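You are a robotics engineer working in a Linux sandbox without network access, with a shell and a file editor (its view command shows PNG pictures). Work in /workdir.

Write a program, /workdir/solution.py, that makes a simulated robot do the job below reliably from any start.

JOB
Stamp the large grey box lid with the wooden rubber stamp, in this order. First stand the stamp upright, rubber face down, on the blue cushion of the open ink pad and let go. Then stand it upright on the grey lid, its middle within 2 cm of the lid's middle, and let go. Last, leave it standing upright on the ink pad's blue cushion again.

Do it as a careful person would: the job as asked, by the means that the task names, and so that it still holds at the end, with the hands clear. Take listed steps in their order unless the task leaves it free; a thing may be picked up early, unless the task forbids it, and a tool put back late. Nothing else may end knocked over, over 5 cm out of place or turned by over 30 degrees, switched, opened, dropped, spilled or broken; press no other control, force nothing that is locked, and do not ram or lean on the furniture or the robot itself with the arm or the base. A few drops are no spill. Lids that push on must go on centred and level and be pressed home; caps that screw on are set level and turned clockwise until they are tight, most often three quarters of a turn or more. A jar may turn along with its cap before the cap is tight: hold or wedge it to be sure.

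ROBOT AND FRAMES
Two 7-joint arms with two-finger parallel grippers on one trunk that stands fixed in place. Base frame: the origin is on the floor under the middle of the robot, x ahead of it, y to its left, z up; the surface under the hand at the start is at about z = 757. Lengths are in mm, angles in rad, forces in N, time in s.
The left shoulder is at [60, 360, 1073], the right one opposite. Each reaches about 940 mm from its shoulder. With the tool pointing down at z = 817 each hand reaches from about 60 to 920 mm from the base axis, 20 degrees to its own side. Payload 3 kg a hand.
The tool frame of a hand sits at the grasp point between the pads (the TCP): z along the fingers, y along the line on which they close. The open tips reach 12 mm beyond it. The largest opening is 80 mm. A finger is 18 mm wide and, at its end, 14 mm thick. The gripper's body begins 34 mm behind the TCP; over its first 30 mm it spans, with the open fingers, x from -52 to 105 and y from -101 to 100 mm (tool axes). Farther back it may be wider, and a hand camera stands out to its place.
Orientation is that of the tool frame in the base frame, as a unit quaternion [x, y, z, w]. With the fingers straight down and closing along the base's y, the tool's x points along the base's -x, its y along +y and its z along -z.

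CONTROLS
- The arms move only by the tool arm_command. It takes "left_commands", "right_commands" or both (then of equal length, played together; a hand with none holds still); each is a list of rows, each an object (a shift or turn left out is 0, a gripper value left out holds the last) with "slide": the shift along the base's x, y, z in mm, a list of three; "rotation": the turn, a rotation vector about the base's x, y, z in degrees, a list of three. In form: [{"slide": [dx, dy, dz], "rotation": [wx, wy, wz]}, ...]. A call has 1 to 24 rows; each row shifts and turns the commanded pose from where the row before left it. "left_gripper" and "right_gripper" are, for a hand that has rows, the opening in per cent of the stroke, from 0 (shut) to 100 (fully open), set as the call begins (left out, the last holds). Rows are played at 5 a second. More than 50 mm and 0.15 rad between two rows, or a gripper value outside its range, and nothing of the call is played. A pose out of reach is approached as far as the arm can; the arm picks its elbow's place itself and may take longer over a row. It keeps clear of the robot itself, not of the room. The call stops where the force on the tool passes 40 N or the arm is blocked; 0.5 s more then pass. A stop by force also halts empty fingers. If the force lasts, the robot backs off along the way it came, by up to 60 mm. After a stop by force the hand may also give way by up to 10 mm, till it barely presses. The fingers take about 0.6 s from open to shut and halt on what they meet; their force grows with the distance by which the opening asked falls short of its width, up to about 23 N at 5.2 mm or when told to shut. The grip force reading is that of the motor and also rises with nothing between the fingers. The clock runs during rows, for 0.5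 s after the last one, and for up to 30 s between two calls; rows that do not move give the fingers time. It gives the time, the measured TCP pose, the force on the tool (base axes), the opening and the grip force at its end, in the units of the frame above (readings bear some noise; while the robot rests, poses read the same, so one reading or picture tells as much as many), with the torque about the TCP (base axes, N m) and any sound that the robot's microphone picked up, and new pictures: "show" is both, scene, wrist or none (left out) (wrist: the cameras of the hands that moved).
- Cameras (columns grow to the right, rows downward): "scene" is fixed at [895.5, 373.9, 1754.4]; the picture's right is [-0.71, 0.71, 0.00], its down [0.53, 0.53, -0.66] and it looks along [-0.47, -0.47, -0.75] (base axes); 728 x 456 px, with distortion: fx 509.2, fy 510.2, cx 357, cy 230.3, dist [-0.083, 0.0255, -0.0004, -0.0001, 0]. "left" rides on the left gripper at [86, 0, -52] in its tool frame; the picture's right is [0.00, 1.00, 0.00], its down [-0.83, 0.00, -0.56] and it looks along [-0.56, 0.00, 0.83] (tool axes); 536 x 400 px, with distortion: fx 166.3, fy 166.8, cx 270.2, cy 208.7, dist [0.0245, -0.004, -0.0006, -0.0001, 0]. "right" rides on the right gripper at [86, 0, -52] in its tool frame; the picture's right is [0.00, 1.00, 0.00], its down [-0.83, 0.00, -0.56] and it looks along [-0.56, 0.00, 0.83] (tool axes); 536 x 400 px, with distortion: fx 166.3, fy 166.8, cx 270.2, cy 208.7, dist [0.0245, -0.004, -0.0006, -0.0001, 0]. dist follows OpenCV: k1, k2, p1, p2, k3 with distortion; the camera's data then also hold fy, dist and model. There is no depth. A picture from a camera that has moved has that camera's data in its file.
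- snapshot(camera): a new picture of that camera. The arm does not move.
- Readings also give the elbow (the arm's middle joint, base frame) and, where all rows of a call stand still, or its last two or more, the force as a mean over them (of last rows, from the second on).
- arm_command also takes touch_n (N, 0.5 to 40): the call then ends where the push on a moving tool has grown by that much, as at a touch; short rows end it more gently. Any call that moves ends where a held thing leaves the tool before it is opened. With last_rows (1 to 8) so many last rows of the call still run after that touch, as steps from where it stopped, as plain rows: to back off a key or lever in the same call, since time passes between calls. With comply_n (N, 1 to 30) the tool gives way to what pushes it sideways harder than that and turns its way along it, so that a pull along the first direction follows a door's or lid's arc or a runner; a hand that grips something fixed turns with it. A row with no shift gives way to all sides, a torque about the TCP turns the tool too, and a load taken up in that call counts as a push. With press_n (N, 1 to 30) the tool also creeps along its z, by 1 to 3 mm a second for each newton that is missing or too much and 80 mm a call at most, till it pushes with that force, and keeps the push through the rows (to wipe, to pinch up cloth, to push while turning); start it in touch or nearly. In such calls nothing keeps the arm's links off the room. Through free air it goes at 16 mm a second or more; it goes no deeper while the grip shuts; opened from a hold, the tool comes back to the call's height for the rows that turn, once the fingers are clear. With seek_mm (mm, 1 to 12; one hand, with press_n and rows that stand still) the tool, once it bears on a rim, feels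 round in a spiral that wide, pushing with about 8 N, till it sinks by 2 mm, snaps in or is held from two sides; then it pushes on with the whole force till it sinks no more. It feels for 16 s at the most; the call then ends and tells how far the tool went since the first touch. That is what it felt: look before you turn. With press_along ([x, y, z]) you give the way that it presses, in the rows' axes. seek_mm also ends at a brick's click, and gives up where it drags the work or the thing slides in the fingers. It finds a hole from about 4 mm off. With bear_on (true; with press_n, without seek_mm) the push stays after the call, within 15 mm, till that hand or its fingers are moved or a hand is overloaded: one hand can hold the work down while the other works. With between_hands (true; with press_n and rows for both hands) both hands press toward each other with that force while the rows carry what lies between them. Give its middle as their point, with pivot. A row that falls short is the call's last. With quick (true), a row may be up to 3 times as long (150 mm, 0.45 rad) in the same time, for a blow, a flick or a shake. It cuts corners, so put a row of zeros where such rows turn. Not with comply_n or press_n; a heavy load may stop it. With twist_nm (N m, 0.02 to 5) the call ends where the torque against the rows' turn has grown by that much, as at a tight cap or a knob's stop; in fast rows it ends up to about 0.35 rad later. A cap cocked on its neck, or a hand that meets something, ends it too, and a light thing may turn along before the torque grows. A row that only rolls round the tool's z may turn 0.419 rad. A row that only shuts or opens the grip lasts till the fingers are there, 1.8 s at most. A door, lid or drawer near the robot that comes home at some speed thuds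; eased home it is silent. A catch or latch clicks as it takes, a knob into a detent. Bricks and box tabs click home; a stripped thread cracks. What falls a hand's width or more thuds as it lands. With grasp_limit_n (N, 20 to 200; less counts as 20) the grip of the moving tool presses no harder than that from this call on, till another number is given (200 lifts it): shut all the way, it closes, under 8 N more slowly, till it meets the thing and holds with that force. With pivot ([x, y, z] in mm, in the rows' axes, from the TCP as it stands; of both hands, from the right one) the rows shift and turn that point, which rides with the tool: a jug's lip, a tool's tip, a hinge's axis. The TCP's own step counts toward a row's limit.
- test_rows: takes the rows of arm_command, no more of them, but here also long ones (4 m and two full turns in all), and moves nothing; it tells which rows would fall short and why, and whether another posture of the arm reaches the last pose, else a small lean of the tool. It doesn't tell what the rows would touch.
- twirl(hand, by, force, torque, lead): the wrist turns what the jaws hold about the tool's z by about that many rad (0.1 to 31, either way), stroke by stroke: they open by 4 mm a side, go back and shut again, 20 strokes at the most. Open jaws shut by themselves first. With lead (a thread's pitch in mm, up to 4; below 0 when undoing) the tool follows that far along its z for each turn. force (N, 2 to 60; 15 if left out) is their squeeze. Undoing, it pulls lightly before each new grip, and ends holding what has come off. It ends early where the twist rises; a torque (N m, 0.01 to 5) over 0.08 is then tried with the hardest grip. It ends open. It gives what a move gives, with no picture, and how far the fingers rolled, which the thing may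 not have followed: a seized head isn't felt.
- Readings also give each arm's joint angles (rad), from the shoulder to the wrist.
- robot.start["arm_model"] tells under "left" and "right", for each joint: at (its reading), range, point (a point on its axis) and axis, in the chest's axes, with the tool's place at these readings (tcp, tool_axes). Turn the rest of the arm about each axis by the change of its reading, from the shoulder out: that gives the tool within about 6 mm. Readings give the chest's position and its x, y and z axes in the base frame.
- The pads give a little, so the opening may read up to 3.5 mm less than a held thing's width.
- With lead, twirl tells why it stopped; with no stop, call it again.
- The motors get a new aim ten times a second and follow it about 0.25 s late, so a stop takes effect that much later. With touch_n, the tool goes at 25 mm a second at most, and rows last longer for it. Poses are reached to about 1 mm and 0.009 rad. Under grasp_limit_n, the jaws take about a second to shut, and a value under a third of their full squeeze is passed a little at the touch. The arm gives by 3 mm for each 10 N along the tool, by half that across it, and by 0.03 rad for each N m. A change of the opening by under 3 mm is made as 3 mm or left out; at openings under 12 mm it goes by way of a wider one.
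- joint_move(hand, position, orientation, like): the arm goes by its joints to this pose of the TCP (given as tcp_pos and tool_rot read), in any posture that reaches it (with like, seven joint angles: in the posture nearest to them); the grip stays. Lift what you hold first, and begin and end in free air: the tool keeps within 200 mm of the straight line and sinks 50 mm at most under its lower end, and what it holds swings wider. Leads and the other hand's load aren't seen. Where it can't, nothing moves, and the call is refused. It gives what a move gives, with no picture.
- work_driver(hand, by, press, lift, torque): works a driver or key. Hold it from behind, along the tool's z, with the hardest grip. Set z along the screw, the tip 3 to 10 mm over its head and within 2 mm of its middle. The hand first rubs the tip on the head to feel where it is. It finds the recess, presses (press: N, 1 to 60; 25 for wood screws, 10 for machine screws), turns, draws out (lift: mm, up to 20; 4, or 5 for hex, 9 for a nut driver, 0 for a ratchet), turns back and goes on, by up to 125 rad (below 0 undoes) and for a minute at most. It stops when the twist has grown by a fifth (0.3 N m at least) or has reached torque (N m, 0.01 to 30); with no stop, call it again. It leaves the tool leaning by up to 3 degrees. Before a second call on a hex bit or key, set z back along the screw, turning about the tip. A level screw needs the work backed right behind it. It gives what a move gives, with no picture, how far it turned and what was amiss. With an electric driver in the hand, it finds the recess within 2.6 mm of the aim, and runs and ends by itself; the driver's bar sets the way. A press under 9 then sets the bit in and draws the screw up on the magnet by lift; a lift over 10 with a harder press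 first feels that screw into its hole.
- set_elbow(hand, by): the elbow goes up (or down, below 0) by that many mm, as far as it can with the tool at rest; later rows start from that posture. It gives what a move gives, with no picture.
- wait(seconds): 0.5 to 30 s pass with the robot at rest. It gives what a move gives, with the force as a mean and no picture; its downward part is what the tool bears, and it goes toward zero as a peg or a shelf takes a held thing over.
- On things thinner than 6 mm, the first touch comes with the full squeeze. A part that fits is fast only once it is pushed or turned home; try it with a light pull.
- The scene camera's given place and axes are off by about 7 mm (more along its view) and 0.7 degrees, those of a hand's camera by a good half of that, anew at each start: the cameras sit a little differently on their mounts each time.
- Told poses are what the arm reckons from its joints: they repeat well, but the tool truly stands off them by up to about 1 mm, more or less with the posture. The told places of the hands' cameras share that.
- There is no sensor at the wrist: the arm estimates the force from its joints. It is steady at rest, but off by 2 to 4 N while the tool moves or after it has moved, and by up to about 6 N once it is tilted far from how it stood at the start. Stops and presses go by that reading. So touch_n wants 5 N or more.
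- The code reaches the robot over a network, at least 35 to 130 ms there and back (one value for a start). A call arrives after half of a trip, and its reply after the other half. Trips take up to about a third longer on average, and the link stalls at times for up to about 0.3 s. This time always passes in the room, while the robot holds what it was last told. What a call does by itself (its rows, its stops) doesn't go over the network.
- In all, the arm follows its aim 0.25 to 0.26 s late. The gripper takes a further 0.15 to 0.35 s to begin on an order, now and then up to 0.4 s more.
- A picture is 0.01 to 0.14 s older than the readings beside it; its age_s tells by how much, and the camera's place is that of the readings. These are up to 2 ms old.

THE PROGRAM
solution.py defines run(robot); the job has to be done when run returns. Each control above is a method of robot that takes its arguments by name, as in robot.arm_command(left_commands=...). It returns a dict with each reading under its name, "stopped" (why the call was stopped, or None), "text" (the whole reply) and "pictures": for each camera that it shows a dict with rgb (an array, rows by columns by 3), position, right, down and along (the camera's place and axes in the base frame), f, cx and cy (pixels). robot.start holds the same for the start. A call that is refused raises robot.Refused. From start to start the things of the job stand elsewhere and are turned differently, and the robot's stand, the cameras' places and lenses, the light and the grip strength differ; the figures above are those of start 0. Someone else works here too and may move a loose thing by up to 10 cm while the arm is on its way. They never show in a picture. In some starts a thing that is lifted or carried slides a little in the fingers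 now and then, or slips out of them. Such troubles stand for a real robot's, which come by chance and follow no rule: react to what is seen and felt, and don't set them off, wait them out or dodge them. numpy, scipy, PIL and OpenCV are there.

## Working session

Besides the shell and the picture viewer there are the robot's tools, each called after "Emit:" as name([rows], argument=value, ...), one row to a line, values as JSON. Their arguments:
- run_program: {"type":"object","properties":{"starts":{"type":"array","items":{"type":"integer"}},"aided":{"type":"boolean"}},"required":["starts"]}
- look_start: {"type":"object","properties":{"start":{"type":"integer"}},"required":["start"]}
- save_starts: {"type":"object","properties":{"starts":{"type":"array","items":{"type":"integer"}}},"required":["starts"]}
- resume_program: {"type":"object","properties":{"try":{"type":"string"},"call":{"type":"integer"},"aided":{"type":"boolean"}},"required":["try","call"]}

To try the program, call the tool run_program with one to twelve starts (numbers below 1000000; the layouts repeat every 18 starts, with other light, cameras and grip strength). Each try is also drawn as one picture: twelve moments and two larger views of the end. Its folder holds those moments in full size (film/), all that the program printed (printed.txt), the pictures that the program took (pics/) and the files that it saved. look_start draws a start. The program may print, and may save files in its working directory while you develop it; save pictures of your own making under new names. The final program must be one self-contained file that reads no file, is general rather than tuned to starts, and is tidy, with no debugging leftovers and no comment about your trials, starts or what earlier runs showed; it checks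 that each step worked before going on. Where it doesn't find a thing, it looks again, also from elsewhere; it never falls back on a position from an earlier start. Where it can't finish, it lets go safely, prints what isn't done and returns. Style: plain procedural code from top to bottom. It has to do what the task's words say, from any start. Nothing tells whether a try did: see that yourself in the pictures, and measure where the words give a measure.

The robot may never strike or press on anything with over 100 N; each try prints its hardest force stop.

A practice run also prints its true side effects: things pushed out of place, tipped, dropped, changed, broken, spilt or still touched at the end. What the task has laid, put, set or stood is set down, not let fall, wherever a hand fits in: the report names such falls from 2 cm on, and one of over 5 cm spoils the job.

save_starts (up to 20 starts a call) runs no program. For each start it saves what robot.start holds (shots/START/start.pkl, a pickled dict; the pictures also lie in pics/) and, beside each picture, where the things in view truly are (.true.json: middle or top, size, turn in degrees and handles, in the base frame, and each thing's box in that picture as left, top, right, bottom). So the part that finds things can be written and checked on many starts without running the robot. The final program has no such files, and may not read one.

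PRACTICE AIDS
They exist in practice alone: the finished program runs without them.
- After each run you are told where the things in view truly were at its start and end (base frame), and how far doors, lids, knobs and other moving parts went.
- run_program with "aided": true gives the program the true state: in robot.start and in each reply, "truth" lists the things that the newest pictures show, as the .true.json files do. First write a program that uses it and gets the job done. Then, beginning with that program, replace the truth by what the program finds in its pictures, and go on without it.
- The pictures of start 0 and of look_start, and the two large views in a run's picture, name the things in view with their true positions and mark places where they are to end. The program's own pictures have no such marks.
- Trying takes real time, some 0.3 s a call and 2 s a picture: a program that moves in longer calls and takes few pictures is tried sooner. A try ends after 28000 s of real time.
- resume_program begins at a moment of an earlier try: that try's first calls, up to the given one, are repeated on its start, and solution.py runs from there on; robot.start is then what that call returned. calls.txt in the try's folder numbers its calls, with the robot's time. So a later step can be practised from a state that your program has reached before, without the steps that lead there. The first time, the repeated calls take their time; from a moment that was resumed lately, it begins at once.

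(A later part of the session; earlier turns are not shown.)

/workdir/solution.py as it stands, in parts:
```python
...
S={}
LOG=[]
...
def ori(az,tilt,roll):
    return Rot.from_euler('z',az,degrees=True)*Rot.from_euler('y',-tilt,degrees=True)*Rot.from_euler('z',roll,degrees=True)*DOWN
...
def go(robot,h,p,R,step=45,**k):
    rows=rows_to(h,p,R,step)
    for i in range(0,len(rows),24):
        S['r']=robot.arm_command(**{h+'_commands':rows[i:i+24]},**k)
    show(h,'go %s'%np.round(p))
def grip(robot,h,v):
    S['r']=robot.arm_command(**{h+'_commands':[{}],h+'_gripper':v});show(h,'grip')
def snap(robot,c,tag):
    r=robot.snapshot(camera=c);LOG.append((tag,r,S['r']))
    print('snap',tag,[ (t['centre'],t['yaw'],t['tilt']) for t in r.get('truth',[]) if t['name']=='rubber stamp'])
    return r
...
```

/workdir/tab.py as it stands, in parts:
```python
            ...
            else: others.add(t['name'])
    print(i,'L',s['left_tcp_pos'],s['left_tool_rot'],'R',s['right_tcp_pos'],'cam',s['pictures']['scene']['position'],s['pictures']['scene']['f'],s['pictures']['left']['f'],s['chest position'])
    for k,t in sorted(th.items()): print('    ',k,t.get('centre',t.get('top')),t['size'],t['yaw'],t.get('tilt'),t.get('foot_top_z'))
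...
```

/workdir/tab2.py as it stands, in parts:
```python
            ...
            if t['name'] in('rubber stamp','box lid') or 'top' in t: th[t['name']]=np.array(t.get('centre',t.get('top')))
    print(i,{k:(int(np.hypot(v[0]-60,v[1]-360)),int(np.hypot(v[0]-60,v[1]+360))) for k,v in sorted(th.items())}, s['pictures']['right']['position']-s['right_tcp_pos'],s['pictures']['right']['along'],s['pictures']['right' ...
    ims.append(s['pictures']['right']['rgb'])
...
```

View /workdir/runs/002_start17/film.png

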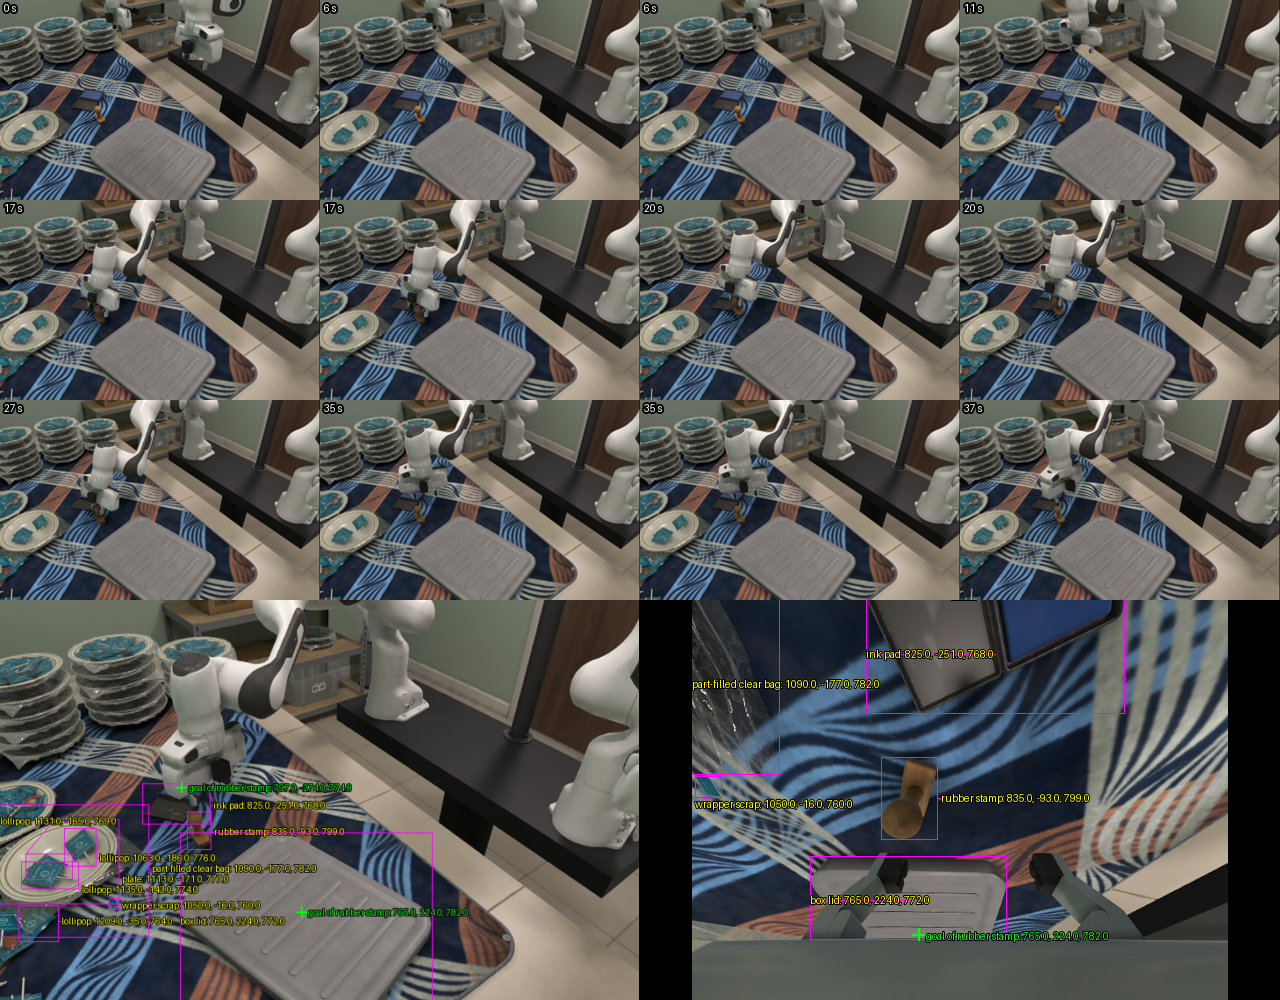

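```bash
cd /workdir; cat > mont.py <<'E'
import sys,glob,cv2,numpy as np
def mont(ims,out,cols=3,scale=1,labels=None):
    h,w=ims[0].shape[:2];w=int(w*scale);h=int(h*scale)
    a=[cv2.resize(i,(w,h),interpolation=cv2.INTER_AREA if scale<1 else cv2.INTER_CUBIC) for i in ims]
    if labels:
        for i,l in zip(a,labels): cv2.putText(i,l,(4,h-6),0,0.45,(0,255,255),1)
    while len(a)%cols: a.append(np.zeros_like(a[0]))
    cv2.imwrite(out,np.vstack([np.hstack(a[j:j+cols]) for j in range(0,len(a),cols)]))
if __name__=='__main__':
    fs=sys.argv[4:]
    mont([cv2.imread(f) for f in fs],sys.argv[1],int(sys.argv[2]),float(sys.argv[3]),[f.split('/')[-1] for f in fs])
E
cd runs/002_start17/pics; python3 ../../../mont.py /workdir/pics/a.png 3 1 002_left.png 006_right.png 011_right.png 013_right.png 015_right.png 017_right.png 020_right.png 022_right.png 024_right.png 051_right.png 054_right.png 056_right.png
```

```text
(no output)
```

View /workdir/pics/a.png

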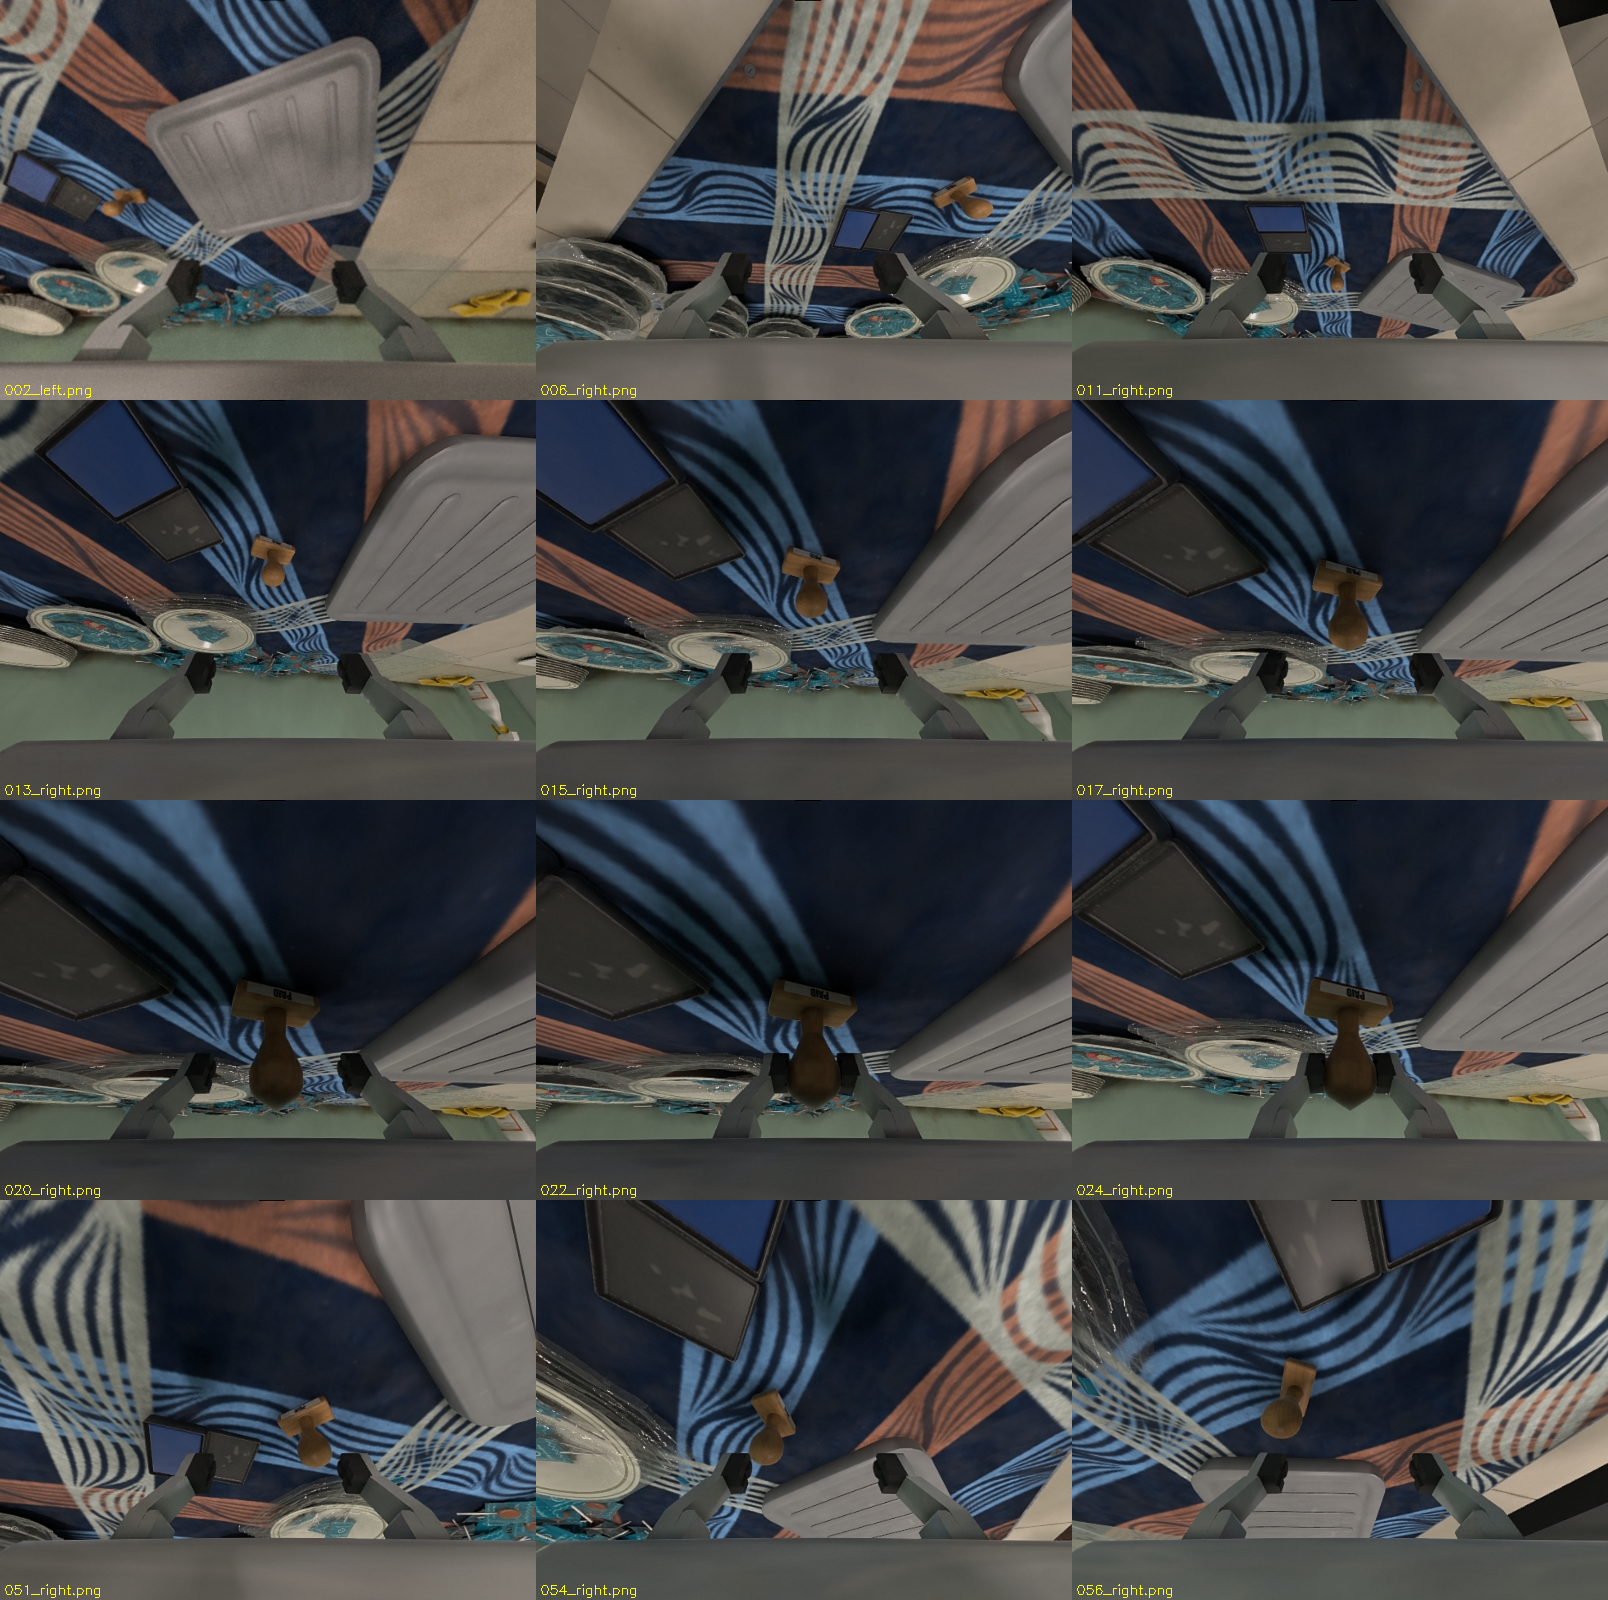

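```bash
cd /workdir; python3 -c "
import cv2,numpy as np
d='runs/002_start17/pics/'
o=[]
for f,(x,y) in (('017_right',(275,205)),('020_right',(275,240)),('024_right',(275,240)),('051_right',(305,232)),('054_right',(235,228)),('056_right',(215,197))):
    im=cv2.imread(d+f+'.png')[y-75:y+75,x-75:x+75]
    im=(255*(im/255.)**0.55).astype('uint8')
    o.append(cv2.resize(im,None,fx=3.4,fy=3.4,interpolation=cv2.INTER_CUBIC))
cv2.imwrite('pics/a.png',np.vstack([np.hstack(o[:3]),np.hstack(o[3:])]))
"
```

```text
(no output)
```

View /workdir/pics/a.png

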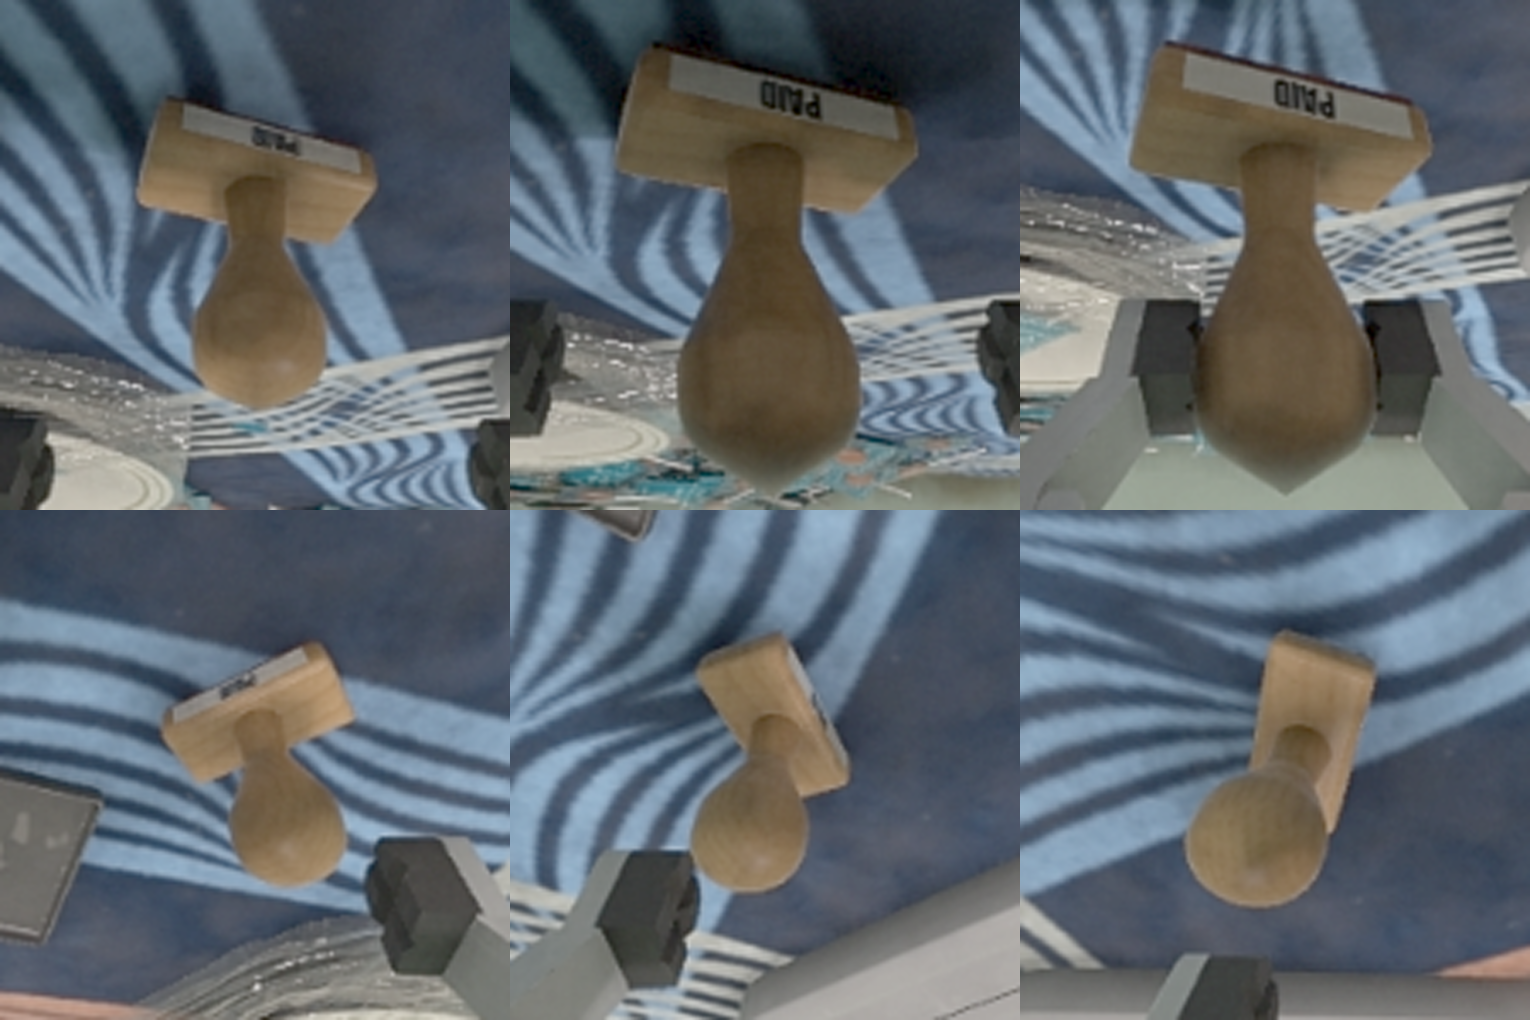

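```bash
cd /workdir; sed -n '1,/^def run/p' solution.py | head -n -1 > exp_head.py; cp exp_head.py solution.py; cat >> solution.py <<'E'
def run(robot):
    S['r']=robot.start
    tr=robot.start['truth']
    st=[t for t in tr if t['name']=='rubber stamp'][0];pad=[t for t in tr if 'top' in t][0];lid=[t for t in tr if t['name']=='box lid'][0]
    k=np.array(st['handles'][0]);L=np.array(lid['centre']);P=np.array(pad['top'])
    for p,R in (([600,250,1050],ori(-60,0,0)),([620,250,1000],ori(0,25,0)),([600,200,1020],ori(45,-20,0)),([600,200,1050],ori(-10,-25,0))):
        go(robot,'left',p,R);snap(robot,'left','cal')
    go(robot,'left',[500,560,1050],ori(-60,0,0));snap(robot,'left','cal');snap(robot,'scene','cal')
    h='right'
    for p,R in (([600,-200,1050],ori(60,0,0)),([620,-250,950],ori(0,25,0)),([600,-200,1000],ori(-50,-20,0)),([600,-200,1000],ori(10,-25,0))):
        go(robot,h,p,R);snap(robot,h,'cal')
    for tilt in (0,20,30,45,55,-20,-30,-45,-55):
        R=ori(0,tilt,0)
        go(robot,h,[600,-250,880],R)
        go(robot,h,[600,-250,750],R,6,touch_n=6)
        print('LEAN',tilt,S['r']['right_tcp_pos'][2]-760)
        go(robot,h,[600,-250,880],R)
    az=np.degrees(np.arctan2(k[1]+360,k[0]-60))
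    R=ori(az,42,0);z=R.apply([0,0,1])
    go(robot,h,k-100*z,R);snap(robot,h,'app')
    go(robot,h,k,R,15);snap(robot,h,'at')
    grip(robot,h,0);snap(robot,h,'held')
    go(robot,h,k+[0,0,40],R,15);snap(robot,h,'lifted')
    a=np.arctan2(L[1]+360,L[0]-60);R=ori(np.degrees(a),42,0);z=R.apply([0,0,1])
    t=np.array([L[0]-5*np.cos(a),L[1]-5*np.sin(a),843])
    go(robot,h,t+[0,0,18],R,25);snap(robot,h,'hover');snap(robot,'left','hover');snap(robot,'scene','hover')
    go(robot,h,t+[0,0,-10],R,2,touch_n=6);snap(robot,h,'down')
    grip(robot,h,100);snap(robot,h,'released')
    go(robot,h,t-80*z,R,20);snap(robot,h,'back')
    pickle.dump(LOG,open('log.pkl','wb'))
E
```

```text
(no output)
```

Emit:
run_program(starts=[35], aided=true)

```text
start 35: the program ran to its end; ended at 98 s after 64 calls; force stops 0; side effects: none; picture: runs/003_start35/film.png
truly, at the start (base frame, mm): rubber stamp middle [834.0, -92.0, 799.0], turned -90.0 degrees; ink pad top [797.0, -275.0, 774.0], turned -50.0 degrees; box lid middle [765.0, 224.0, 772.0], turned -73.0 degrees; ink pad middle [825.0, -251.0, 768.0], turned -50.0 degrees
truly, at the end (base frame, mm): rubber stamp middle [760.0, 220.0, 818.0], turned -69.0 degrees; ink pad top [797.0, -275.0, 774.0], turned -50.0 degrees; box lid middle [765.0, 224.0, 772.0], turned -73.0 degrees; wrapper scrap middle [1050.0, -16.0, 760.0], its own corners [[1043.0, -6.0, 760.0], [1045.0, -28.0, 760.0], [1056.0, -27.0, 760.0], [1055.0, -5.0, 760.0]], 100% lying open
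, 0.892, -0.002, 1.241, 0.131, 1.955, 0.129] None
go [ 600 -250  750] 78.2 [600.8, -249.9, 777.1] [-0.001, 0.887, -0.003, -0.463] F [-0.4, 1.1, 0.9] w 80.0 0.1 q [0.152, 1.091, 0.0, 1.164, 0.124, 1.841, 0.122] stopped in row 19 (right hand): the force on the tool changed by as much as was asked; the commanded pose now lies on the row's line, as far along as the tool got
LEAN -55 17.100000000000023
go [ 600 -250  880] 79.4 [599.5, -249.7, 880.4] [-0.002, 0.886, 0.001, -0.463] F [0.2, 1.1, -1.0] w 80.0 0.1 q [0.145, 0.897, 0.005, 1.239, 0.129, 1.962, 0.134] None
go [ 771. -114.  895.] 82.6 [771.2, -114.4, 894.8] [-0.157, 0.921, 0.061, 0.352] F [-1.1, -2.5, 1.3] w 80.0 0.1 q [0.323, 0.695, 0.012, 1.854, 0.003, -0.136, -0.01] None
snap app [([834.0, -92.0, 799.0], -90.0, 0)]
go [834. -92. 821.] 84.6 [834.3, -91.9, 821.3] [-0.153, 0.921, 0.057, 0.355] F [-0.7, -1.6, -0.1] w 80.0 0.1 q [0.346, 1.026, -0.014, 1.447, 0.012, -0.068, 0.003] None
snap at [([834.0, -92.0, 799.0], -90.0, 0)]
grip 86.0 [834.2, -91.9, 821.2] [-0.152, 0.92, 0.057, 0.356] F [-0.5, -1.6, -0.1] w 30.4 20.9 q [0.346, 1.026, -0.014, 1.449, 0.012, -0.068, 0.003] None
snap held [([834.0, -92.0, 799.0], -90.0, 0)]
go [834. -92. 861.] 87.3 [833.9, -92.7, 861.1] [-0.155, 0.921, 0.06, 0.351] F [-1.5, -1.7, -0.5] w 30.4 20.9 q [0.328, 0.932, 0.005, 1.501, 0.005, -0.017, -0.009] None
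snap lifted [([833.0, -93.0, 839.0], -90.0, 1)]
go [761. 221. 861.] 90.5 [761.6, 220.6, 861.2] [-0.316, 0.878, 0.121, 0.339] F [1.2, -2.3, -0.1] w 30.4 21.1 q [0.681, 1.381, 0.026, 0.651, -0.049, 0.375, 0.023] None
snap hover [([761.0, 221.0, 839.0], -69.0, 0)]
snap hover [([761.0, 221.0, 839.0], -69.0, 0)]
snap hover [([761.0, 221.0, 839.0], -69.0, 0)]
go [761. 221. 833.] 94.2 [760.2, 221.3, 840.9] [-0.318, 0.877, 0.124, 0.337] F [-0.8, -1.7, 1.1] w 30.4 21.0 q [0.693, 1.482, -0.002, 0.515, 0.016, 0.41, -0.014] stopped in row 15 (right hand): the force on the tool changed by as much as was asked; the commanded pose now lies on the row's line, as far along as the tool got
snap down [([760.0, 221.0, 819.0], -69.0, 0)]
grip 95.6 [760.4, 220.9, 840.6] [-0.318, 0.878, 0.124, 0.337] F [-0.6, -1.7, 0.0] w 80.0 0.1 q [0.693, 1.48, -0.002, 0.518, 0.016, 0.41, -0.014] None
snap released [([760.0, 220.0, 818.0], -69.0, 0)]
go [720. 187. 902.] 97.4 [720.8, 186.6, 902.5] [-0.317, 0.878, 0.123, 0.337] F [-2.1, -3.0, 1.3] w 80.0 0.1 q [0.689, 0.972, 0.005, 1.302, 0.019, 0.133, -0.023] None
snap back [([760.0, 220.0, 818.0], -69.0, 0)]
```

```bash
cd /workdir; cut -c1-260 runs/*_start35/printed.txt
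```

```text
go [ 600  250 1050] 2.1 [600.0, 250.6, 1050.4] [0.502, 0.865, -0.002, 0.001] F [1.6, -0.5, 0.5] w 80.0 0.1 q [0.237, 0.031, -0.038, 2.087, 0.005, 1.023, -0.857] None
snap cal [([834.0, -92.0, 799.0], -90.0, 0)]
go [ 620  250 1000] 4.7 [620.0, 249.3, 998.9] [-0.004, 0.977, -0.002, 0.215] F [2.1, 0.5, 1.4] w 80.0 0.0 q [0.234, 0.026, -0.047, 2.393, -0.255, 0.304, 0.421] None
snap cal [([834.0, -92.0, 799.0], -90.0, 0)]
go [ 600  200 1020] 6.9 [599.4, 199.5, 1020.7] [-0.373, 0.911, -0.066, -0.161] F [0.7, 0.7, 2.7] w 80.0 0.1 q [0.218, 0.204, -0.019, 1.916, 0.309, 1.237, 0.843] None
snap cal [([834.0, -92.0, 799.0], -90.0, 0)]
go [ 600  200 1050] 8.9 [600.3, 200.6, 1049.5] [0.084, 0.972, 0.02, -0.217] F [0.6, 0.8, 0.9] w 80.0 0.1 q [0.216, 0.346, 0.065, 1.613, 0.023, 1.623, 0.106] None
snap cal [([834.0, -92.0, 799.0], -90.0, 0)]
go [ 500  560 1050] 11.4 [500.0, 559.9, 1050.2] [0.5, 0.866, 0.0, 0.004] F [0.9, -0.3, -0.1] w 80.0 0.1 q [-0.117, -0.176, -0.302, 2.32, -0.054, 0.988, -1.433] None
snap cal [([834.0, -92.0, 799.0], -90.0, 0)]
snap cal [([834.0, -92.0, 799.0], -90.0, 0)]
go [ 600 -200 1050] 13.7 [600.3, -200.2, 1049.9] [-0.5, 0.866, 0.001, 0.0] F [-0.6, 0.2, -1.2] w 80.0 0.1 q [0.209, 0.068, 0.079, 2.042, -0.003, 1.033, -0.757] None
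snap cal [([834.0, -92.0, 799.0], -90.0, 0)]
go [ 620 -250  950] 16.1 [620.0, -249.0, 949.4] [0.003, 0.976, -0.001, 0.218] F [-0.9, -2.0, 0.1] w 80.0 0.0 q [0.271, 0.134, -0.103, 2.41, -0.361, 0.175, 0.518] None
snap cal [([834.0, -92.0, 799.0], -90.0, 0)]
go [ 600 -200 1000] 18.6 [600.1, -201.1, 1000.8] [0.413, 0.894, 0.077, -0.158] F [-0.5, 1.2, -1.2] w 80.0 0.2 q [0.208, 0.211, -0.012, 1.965, 0.342, 1.161, 0.892] None
snap cal [([834.0, -92.0, 799.0], -90.0, 0)]
go [ 600 -200 1000] 20.8 [600.4, -200.8, 998.9] [-0.085, 0.973, -0.02, -0.213] F [0.4, -0.8, -0.9] w 80.0 0.1 q [0.206, 0.379, 0.077, 1.695, 0.016, 1.499, 0.105] None
snap cal [([834.0, -92.0, 799.0], -90.0, 0)]
go [ 600 -250  880] 22.3 [599.8, -249.5, 881.3] [0.0, 1.0, 0.0, -0.004] F [0.2, -0.8, -1.0] w 80.0 0.0 q [0.18, 0.298, 0.021, 2.211, -0.009, 0.639, 0.208] None
go [ 600 -250  750] 27.6 [599.8, -248.8, 772.7] [0.0, 1.0, -0.002, 0.001] F [0.7, -1.2, -0.2] w 80.0 0.1 q [0.19, 0.548, 0.01, 2.187, -0.023, 0.405, 0.222] stopped in row 20 (right hand): the force on the tool changed by as much as was asked; the commanded pos
LEAN 0 12.700000000000045
go [ 600 -250  880] 28.7 [599.8, -250.8, 880.0] [0.0, 1.0, 0.002, 0.002] F [-0.4, -0.7, -0.1] w 80.0 0.1 q [0.176, 0.297, 0.023, 2.224, -0.005, 0.616, 0.204] None
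go [ 600 -250  880] 30.0 [600.3, -250.1, 880.4] [0.001, 0.985, -0.002, 0.174] F [0.1, -1.7, 0.1] w 80.0 0.1 q [0.332, 0.26, -0.154, 2.435, -0.272, 0.112, 0.457] None
go [ 600 -250  750] 35.2 [600.5, -249.8, 775.1] [0.001, 0.985, 0.001, 0.171] F [-1.4, -1.4, 1.8] w 80.0 0.0 q [0.367, 0.562, -0.194, 2.36, -0.271, -0.112, 0.497] stopped in row 20 (right hand): the force on the tool changed by as much as was asked; the command
LEAN 20 15.100000000000023
go [ 600 -250  880] 36.4 [599.2, -250.5, 879.9] [0.001, 0.985, 0.002, 0.173] F [0.8, -2.0, -0.6] w 80.0 0.1 q [0.307, 0.258, -0.129, 2.438, -0.26, 0.108, 0.442] None
go [ 600 -250  880] 37.4 [600.9, -249.9, 880.6] [-0.002, 0.965, -0.002, 0.26] F [-0.3, -1.8, 0.6] w 80.0 0.1 q [0.74, 0.337, -0.593, 2.496, -0.436, -0.171, 0.668] None
go [ 600 -250  750] 42.6 [600.6, -249.1, 775.6] [-0.002, 0.965, -0.002, 0.26] F [0.1, -3.2, 0.5] w 80.0 0.1 q [0.681, 0.679, -0.51, 2.402, -0.349, -0.407, 0.703] stopped in row 19 (right hand): the force on the tool changed by as much as was asked; the command
LEAN 30 15.600000000000023
go [ 600 -250  880] 43.8 [598.8, -250.3, 879.6] [-0.001, 0.966, 0.001, 0.257] F [0.5, -1.0, -0.3] w 80.0 0.1 q [0.709, 0.326, -0.56, 2.503, -0.405, -0.169, 0.634] None
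go [ 600 -250  880] 44.9 [601.3, -250.1, 881.0] [0.001, 0.924, 0.0, 0.382] F [-0.4, -1.7, 0.4] w 80.0 0.0 q [0.908, 0.496, -0.665, 2.571, -0.007, -0.571, 0.431] None
go [ 600 -250  750] 45.7 [601.5, -249.6, 879.8] [0.002, 0.924, -0.001, 0.382] F [0.0, -1.2, 0.9] w 80.0 0.0 q [0.908, 0.501, -0.663, 2.571, -0.005, -0.572, 0.433] None
LEAN 45 119.79999999999995
go [ 600 -250  880] 46.4 [600.5, -250.3, 881.0] [0.001, 0.924, 0.0, 0.382] F [0.1, -1.4, 0.0] w 80.0 0.0 q [0.909, 0.494, -0.665, 2.574, -0.005, -0.572, 0.431] None
go [ 600 -250  880] 47.2 [600.4, -250.5, 880.8] [0.002, 0.924, -0.001, 0.382] F [0.1, -1.4, 0.1] w 80.0 0.0 q [0.909, 0.496, -0.665, 2.574, -0.005, -0.572, 0.431] None
go [ 600 -250  750] 48.0 [601.3, -249.8, 879.2] [0.002, 0.924, -0.001, 0.382] F [0.1, -1.4, 0.4] w 80.0 0.0 q [0.906, 0.503, -0.661, 2.571, -0.005, -0.574, 0.435] None
LEAN 55 119.20000000000005
go [ 600 -250  880] 48.7 [601.3, -249.7, 879.4] [0.002, 0.924, -0.001, 0.382] F [-0.1, -1.4, 0.3] w 80.0 0.1 q [0.906, 0.501, -0.661, 2.571, -0.005, -0.574, 0.435] None
go [ 600 -250  880] 51.1 [600.6, -248.9, 881.5] [-0.002, 0.985, -0.001, -0.175] F [-0.5, -0.3, -0.1] w 80.0 0.1 q [0.236, 0.449, -0.056, 1.918, 0.093, 1.124, 0.124] None
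go [ 600 -250  750] 56.3 [599.9, -249.1, 774.8] [0.001, 0.985, 0.0, -0.173] F [0.9, -1.2, -1.6] w 80.0 0.1 q [0.225, 0.653, -0.04, 1.906, 0.112, 0.929, 0.108] stopped in row 19 (right hand): the force on the tool changed by as much as was asked; the commanded 
LEAN -20 14.799999999999955
go [ 600 -250  880] 57.4 [599.4, -250.6, 880.2] [0.001, 0.985, 0.0, -0.172] F [-0.2, 0.1, -1.1] w 80.0 0.0 q [0.227, 0.443, -0.049, 1.929, 0.091, 1.112, 0.126] None
go [ 600 -250  880] 58.4 [600.2, -249.2, 880.4] [0.0, 0.966, 0.0, -0.26] F [-0.9, 0.8, -1.7] w 80.0 0.0 q [0.206, 0.555, -0.04, 1.747, 0.108, 1.361, 0.117] None
go [ 600 -250  750] 63.6 [601.0, -249.3, 775.2] [0.001, 0.966, 0.0, -0.26] F [-0.3, -0.5, 0.3] w 80.0 0.3 q [0.201, 0.749, -0.03, 1.726, 0.115, 1.19, 0.103] stopped in row 19 (right hand): the force on the tool changed by as much as was asked; the commanded po
LEAN -30 15.200000000000045
go [ 600 -250  880] 64.7 [599.9, -250.1, 879.7] [-0.004, 0.967, -0.001, -0.256] F [0.4, 0.0, -0.6] w 80.0 0.1 q [0.201, 0.548, -0.031, 1.758, 0.099, 1.349, 0.113] None
go [ 600 -250  880] 65.8 [599.9, -250.5, 879.7] [0.003, 0.923, 0.0, -0.385] F [0.2, -0.1, -0.5] w 80.0 0.1 q [0.171, 0.745, -0.021, 1.461, 0.124, 1.719, 0.124] None
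go [ 600 -250  750] 71.1 [600.4, -250.5, 775.2] [0.003, 0.924, 0.002, -0.383] F [0.0, -0.3, -0.7] w 80.0 0.0 q [0.168, 0.929, -0.014, 1.426, 0.126, 1.566, 0.108] stopped in row 20 (right hand): the force on the tool changed by as much as was asked; the command
LEAN -45 15.200000000000045
go [ 600 -250  880] 72.2 [599.0, -249.9, 879.6] [-0.001, 0.924, 0.0, -0.382] F [-0.2, 0.4, -0.8] w 80.0 0.1 q [0.168, 0.74, -0.012, 1.471, 0.117, 1.707, 0.12] None
go [ 600 -250  880] 73.2 [600.6, -250.2, 881.4] [-0.001, 0.888, 0.002, -0.459] F [-0.6, 0.1, 0.7] w 80.0 0.0 q [0.148, 0.892, -0.002, 1.241, 0.131, 1.955, 0.129] None
go [ 600 -250  750] 78.2 [600.8, -249.9, 777.1] [-0.001, 0.887, -0.003, -0.463] F [-0.4, 1.1, 0.9] w 80.0 0.1 q [0.152, 1.091, 0.0, 1.164, 0.124, 1.841, 0.122] stopped in row 19 (right hand): the force on the tool changed by as much as was asked; the commanded
LEAN -55 17.100000000000023
go [ 600 -250  880] 79.4 [599.5, -249.7, 880.4] [-0.002, 0.886, 0.001, -0.463] F [0.2, 1.1, -1.0] w 80.0 0.1 q [0.145, 0.897, 0.005, 1.239, 0.129, 1.962, 0.134] None
go [ 771. -114.  895.] 82.6 [771.2, -114.4, 894.8] [-0.157, 0.921, 0.061, 0.352] F [-1.1, -2.5, 1.3] w 80.0 0.1 q [0.323, 0.695, 0.012, 1.854, 0.003, -0.136, -0.01] None
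snap app [([834.0, -92.0, 799.0], -90.0, 0)]
go [834. -92. 821.] 84.6 [834.3, -91.9, 821.3] [-0.153, 0.921, 0.057, 0.355] F [-0.7, -1.6, -0.1] w 80.0 0.1 q [0.346, 1.026, -0.014, 1.447, 0.012, -0.068, 0.003] None
snap at [([834.0, -92.0, 799.0], -90.0, 0)]
grip 86.0 [834.2, -91.9, 821.2] [-0.152, 0.92, 0.057, 0.356] F [-0.5, -1.6, -0.1] w 30.4 20.9 q [0.346, 1.026, -0.014, 1.449, 0.012, -0.068, 0.003] None
snap held [([834.0, -92.0, 799.0], -90.0, 0)]
go [834. -92. 861.] 87.3 [833.9, -92.7, 861.1] [-0.155, 0.921, 0.06, 0.351] F [-1.5, -1.7, -0.5] w 30.4 20.9 q [0.328, 0.932, 0.005, 1.501, 0.005, -0.017, -0.009] None
snap lifted [([833.0, -93.0, 839.0], -90.0, 1)]
go [761. 221. 861.] 90.5 [761.6, 220.6, 861.2] [-0.316, 0.878, 0.121, 0.339] F [1.2, -2.3, -0.1] w 30.4 21.1 q [0.681, 1.381, 0.026, 0.651, -0.049, 0.375, 0.023] None
snap hover [([761.0, 221.0, 839.0], -69.0, 0)]
snap hover [([761.0, 221.0, 839.0], -69.0, 0)]
snap hover [([761.0, 221.0, 839.0], -69.0, 0)]
go [761. 221. 833.] 94.2 [760.2, 221.3, 840.9] [-0.318, 0.877, 0.124, 0.337] F [-0.8, -1.7, 1.1] w 30.4 21.0 q [0.693, 1.482, -0.002, 0.515, 0.016, 0.41, -0.014] stopped in row 15 (right hand): the force on the tool changed by as much as was asked; the command
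snap down [([760.0, 221.0, 819.0], -69.0, 0)]
grip 95.6 [760.4, 220.9, 840.6] [-0.318, 0.878, 0.124, 0.337] F [-0.6, -1.7, 0.0] w 80.0 0.1 q [0.693, 1.48, -0.002, 0.518, 0.016, 0.41, -0.014] None
snap released [([760.0, 220.0, 818.0], -69.0, 0)]
go [720. 187. 902.] 97.4 [720.8, 186.6, 902.5] [-0.317, 0.878, 0.123, 0.337] F [-2.1, -3.0, 1.3] w 80.0 0.1 q [0.689, 0.972, 0.005, 1.302, 0.019, 0.133, -0.023] None
snap back [([760.0, 220.0, 818.0], -69.0, 0)]
```

```bash
cd /workdir; cat > cal.py <<'E'
import numpy as np, cv2, pickle, sys, time
from itertools import combinations
from scipy.optimize import least_squares
from scipy.spatial.transform import Rotation as Rot

def make_view(picture, mount):
    axes = np.array([picture['right'], picture['down'], picture['along']], float)
    return {'rgb': picture['rgb'],
            'eye': np.array(picture['position']) + mount[:3] @ axes,
            'axes': Rot.from_rotvec(mount[3:]).as_matrix() @ axes,
            'lens': np.array([[picture['f'], 0, picture['cx']], [0, picture.get('fy', picture['f']), picture['cy']], [0, 0, 1]]),
            'dist': np.array(picture.get('dist', np.zeros(5)), float)}

def project(view, points):
    c = (np.asarray(points, float) - view['eye']) @ view['axes'].T
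    depth = np.maximum(c[..., 2], 1e-3)
    x, y = c[..., 0] / depth, c[..., 1] / depth
    k1, k2, p1, p2, k3 = view['dist']
    lens = view['lens']
    h,w=view['rgb'].shape[:2]
    lim=1.2*((w/2)**2+(h/2)**2)/lens[0,0]**2
    r2 = x * x + y * y
    s=np.sqrt(np.minimum(1,lim/np.maximum(r2,1e-9)))
    a,b,r2=x*s,y*s,np.minimum(r2,lim)
    gain = 1 + r2 * (k1 + r2 * (k2 + r2 * k3))
    u = x * gain + 2 * p1 * a * b + p2 * (r2 + 2 * a * a)
    v = y * gain + p1 * (r2 + 2 * b * b) + 2 * p2 * a * b
    return np.stack([lens[0, 0] * u + lens[0, 2], lens[1, 1] * v + lens[1, 2]], -1)

def rays(view, pixels):
    flat = cv2.undistortPoints(np.asarray(pixels, float).reshape(-1, 1, 2), view['lens'], view['dist'])[:, 0]
    return np.c_[flat, np.ones(len(flat))]

def to_plane(view, pixels, z):
    d = rays(view, pixels) @ view['axes']
    return view['eye'] + d * ((z - view['eye'][2]) / d[:, 2])[:, None]

def calibrate(pics, zsig, verbose=True):
    names=sorted({c for c,_ in pics})
    x=np.r_[np.zeros(6*len(names)),760.]
    sig=np.r_[np.concatenate([[7,7,10,.012,.012,.012] if n=='scene' else [4,4,4,.007,.007,.007] for n in names]),zsig]
    x0=x.copy()
    def views(x): return [make_view(p,x[6*names.index(c):6*names.index(c)+6]) for c,p in pics]
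    for rnd in range(2):
        vs=views(x)
        gx,gy=np.meshgrid(np.arange(330,1050,2.),np.arange(-620,620,2.))
        grid=np.stack([gx,gy,np.full_like(gx,x[-1])],-1)
        tops=[]
        for (c,_),v in zip(pics,vs):
            uv=project(v,grid).astype('f4');h,w=v['rgb'].shape[:2]
            fine=np.minimum(np.linalg.norm(np.gradient(uv,axis=0),axis=-1),np.linalg.norm(np.gradient(uv,axis=1),axis=-1))>0.45
            ok=(uv[...,0]>2)&(uv[...,0]<w-3)&(uv[...,1]>3)&(uv[...,1]<(h-3 if c=='scene' else 240))&fine
            g=np.log(cv2.remap(cv2.cvtColor(v['rgb'],cv2.COLOR_RGB2GRAY),uv,None,cv2.INTER_LINEAR).astype('f4')+20)
            g=cv2.GaussianBlur(g,(0,0),1)-cv2.GaussianBlur(g,(0,0),8)
            g/=np.sqrt(cv2.GaussianBlur(g*g,(0,0),10))+0.05
            tops.append((np.clip(128+50*g,0,255).astype('u1'),cv2.erode(ok.astype('u1'),np.ones((25,25)))))
        M=[]
        for i,j in combinations(range(len(vs)),2):
            if pics[i][0]!=pics[j][0] and 'scene' not in (pics[i][0],pics[j][0]) and not CROSS: continue
            a=cv2.goodFeaturesToTrack(tops[i][0],80,0.15,10,mask=tops[i][1]&tops[j][1],blockSize=15)
            if a is None: continue
            b,st,err=cv2.calcOpticalFlowPyrLK(tops[i][0],tops[j][0],a,None,winSize=(25,25),maxLevel=2-rnd*1)
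            ok=(st[:,0]>0)&(err[:,0]<14)
            if ok.sum()<3: continue
            w=lambda q: np.c_[330+2*q[ok,0,0],-620+2*q[ok,0,1],np.full(ok.sum(),x[-1])]
            M.append((i,j,project(vs[i],w(a)),project(vs[j],w(b))))
        def res(x):
            vs=views(x)
            return np.concatenate([(to_plane(vs[i],a,x[-1])-to_plane(vs[j],b,x[-1]))[:,:2].ravel() for i,j,a,b in M])
        def f(x):
            r=res(x); return np.r_[0.3*np.sign(r)*np.sqrt(np.log1p(r*r)),(x-x0)/sig]
        r0=res(x)
        x=least_squares(lambda x:np.r_[res(x),(x-x0)/sig],x,x_scale=sig,loss='soft_l1',max_nfev=15).x
        x=least_squares(f,x,x_scale=sig,max_nfev=15).x
        r=res(x)
        if verbose: print(rnd,len(r),np.median(abs(r0)).round(2),np.median(abs(r)).round(2),'z',x[-1].round(2))
    out={n:x[6*i:6*i+6] for i,n in enumerate(names)}
    if verbose:
        for n,m in out.items(): print('  ',n,m[:3].round(2),np.degrees(m[3:]).round(2))
    return out,x[-1]
CROSS=True
if __name__=='__main__':
    L=pickle.load(open('runs/003_start35/log.pkl','rb'))
    for tag,r,s in L:
        for c,p in r['pictures'].items():
            if c!='scene':
                R=Rot.from_quat(s[c+'_tool_rot']);print(tag,c,R.inv().apply(p['position']-s[c+'_tcp_pos']).round(1),R.inv().apply(p['along']).round(4),R.inv().apply(p['right']).round(4),p['age_s'])
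    pics=[list(r['pictures'].items())[0] for tag,r,s in L if tag=='cal']
    for zs in (0.01,20):
        t=time.time();calibrate(pics,zs);print(time.time()-t)
        calibrate([p for p in pics if p[0]=='right'],zs)
        calibrate([p for p in pics if p[0]=='left'],zs)
E
python3 cal.py
```

```text
cal left [ 86.8   0.2 -51.3] [-5.615e-01  6.000e-04  8.275e-01] [ 6.e-04  1.e+00 -4.e-04] 0.028
cal left [ 86.8   0.6 -51.8] [-5.624e-01 -1.000e-04  8.268e-01] [-7.e-04  1.e+00 -5.e-04] 0.032
cal left [ 85.7  -0.  -51.5] [-0.5618  0.0014  0.8273] [ 1.900e-03  9.999e-01 -3.000e-04] 0.046
cal left [ 86.3   0.2 -51.5] [-0.561  -0.001   0.8278] [7.0e-04 1.0e+00 1.8e-03] 0.026
cal left [ 87.3   0.4 -51.3] [-0.5611 -0.0009  0.8278] [0.0012 1.0001 0.0019] 0.04
cal right [ 86.4  -0.5 -52.2] [-5.624e-01  2.000e-04  8.269e-01] [ 0.0000e+00  1.0001e+00 -3.0000e-04] 0.025
cal right [ 85.7  -0.6 -52.2] [-0.5623  0.0012  0.8269] [ 1.5e-03  1.0e+00 -4.0e-04] 0.039
cal right [ 85.8   0.5 -52.7] [-0.562  -0.002   0.8272] [-2.0e-04  1.0e+00  2.1e-03] 0.02
cal right [ 86.3  -0.  -53. ] [-5.617e-01  4.000e-04  8.272e-01] [-7.0000e-04  1.0001e+00 -1.0000e-03] 0.033
app right [ 86.1  -0.1 -52.3] [-0.5605 -0.001   0.8281] [-1.5e-03  1.0e+00  2.0e-04] 0.03
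at right [ 85.9  -0.5 -51.9] [-5.619e-01 -3.000e-04  8.272e-01] [-1.e-03  1.e+00 -3.e-04] 0.033
held right [ 85.8  -0.7 -52.1] [-0.56    0.0012  0.8285] [ 6.e-04  1.e+00 -9.e-04] 0.034
lifted right [ 86.   -0.5 -52.1] [-0.5607  0.0009  0.8281] [ 8.e-04  1.e+00 -6.e-04] 0.044
hover right [ 86.    0.2 -51.7] [-0.5616  0.0012  0.8274] [ 8.0000e-04  1.0001e+00 -9.0000e-04] 0.028
hover left [ 87.2  -0.1 -51.1] [-5.625e-01 -3.000e-04  8.269e-01] [0.0013 1.     0.0012] 0.04
down right [ 86.1  -1.  -52.3] [-5.613e-01  2.000e-04  8.276e-01] [-1.000e-04  9.999e-01 -2.000e-04] 0.039
released right [ 86.1  -0.8 -52.2] [-5.616e-01  6.000e-04  8.274e-01] [ 6.000e-04  9.999e-01 -2.000e-04] 0.033
back right [ 85.9  -0.9 -52.3] [-0.5622  0.0026  0.8271] [ 0.0013  1.     -0.0022] 0.035
0 1824 3.06 0.34 z 760.0
1 1802 0.34 0.33 z 760.0
   left [-0.6   4.59 -0.44] [-0.11  0.07 -0.08]
   right [1.4  0.69 2.89] [ 0.31  0.15 -0.21]
   scene [ 9.46  3.37 -4.26] [-0.29 -0.07 -0.39]
1.7821292877197266
0 392 2.24 0.22 z 760.0
1 390 0.19 0.2 z 760.0
   right [0.73 0.93 2.81] [ 0.26  0.09 -0.38]
0 300 2.94 0.55 z 760.0
1 296 0.53 0.52 z 760.0
   left [-1.2   3.33  0.03] [ 0.06 -0.02 -0.19]
0 1824 3.06 0.35 z 759.58
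1 1858 0.34 0.33 z 759.43
   left [-0.51  4.41  0.19] [-0.12  0.08 -0.08]
   right [1.42 0.22 3.04] [ 0.36  0.15 -0.22]
   scene [10.11  3.33 -4.73] [-0.26 -0.05 -0.4 ]
1.7356925010681152
0 392 2.24 0.15 z 762.09
1 400 0.14 0.14 z 762.03
   right [1.03 1.52 3.62] [ 0.21  0.13 -0.4 ]
0 300 2.94 0.47 z 757.71
1 296 0.49 0.42 z 758.03
   left [-0.95  2.51  0.63] [ 0.08  0.05 -0.17]
```

```bash
cd /workdir; cat > shape.py <<'E'
from cal import *
L=pickle.load(open('runs/003_start35/log.pkl','rb'))
pics=[list(r['pictures'].items())[0] for tag,r,s in L if tag=='cal']
M,z=calibrate(pics,0.01,False)
o=[]
for tag,r,s in L:
    c,p=list(r['pictures'].items())[0]
    if c=='right' and tag in('at','lifted','hover'):
        v=make_view(p,M[c]);t=[t for t in r['truth'] if t['name']=='rubber stamp'][0]
        f=np.array(t['centre'])-[0,0,39]
        d=f-v['eye'];d[2]=0;d/=np.linalg.norm(d);sd=np.cross(d,[0,0,1])
        a,b=np.meshgrid(np.arange(-40,40,1/6),np.arange(90,-15,-1/6))
        P=f+a[...,None]*sd+b[...,None]*[0,0,1]
        im=cv2.remap(p['rgb'],project(v,P).astype('f4'),None,cv2.INTER_CUBIC);im=(255*(im/255.)**0.6).astype('u1')
        for k in range(-10,90,10): cv2.line(im,(0,(90-k)*6),(480,(90-k)*6),(255,255,0),1);cv2.putText(im,str(k),(0,(90-k)*6),0,.4,(255,255,0))
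        for k in range(-30,40,10): cv2.line(im,((k+40)*6,0),((k+40)*6,700),(255,255,0),1)
        o.append(im)
top=np.hstack(o)
o=[]
for i,(cx,cy,cz,yaw,sc) in ((1,(765,224,783,-73,1)),(0,(765,224,783,-73,1)),(7,(825,-251,775,-50,0.4))):
    c,p=pics[i];v=make_view(p,M[c])
    a,b=np.meshgrid(np.arange(-240,240)*sc,-np.arange(-240,240)*sc)
    P=Rot.from_euler('z',yaw,degrees=True).apply(np.c_[a.ravel(),b.ravel(),0*a.ravel()]).reshape(480,480,3)+[cx,cy,cz]
    im=cv2.remap(p['rgb'],project(v,P).astype('f4'),None,cv2.INTER_CUBIC)
    w,h=((200,150) if sc==1 else (55/sc,72/sc))
    cv2.rectangle(im,(int(240-w),int(240-h)),(int(240+w),int(240+h)),(255,0,0),1)
    o.append(im)
cv2.imwrite('pics/a.png',np.vstack([top,np.hstack(o)])[...,::-1])
E
python3 shape.py; cd runs/003_start35/pics; python3 ../../../mont.py /workdir/pics/b.png 4 0.75 $(ls *.png | grep -v ^000)
```

```text
(no output)
```

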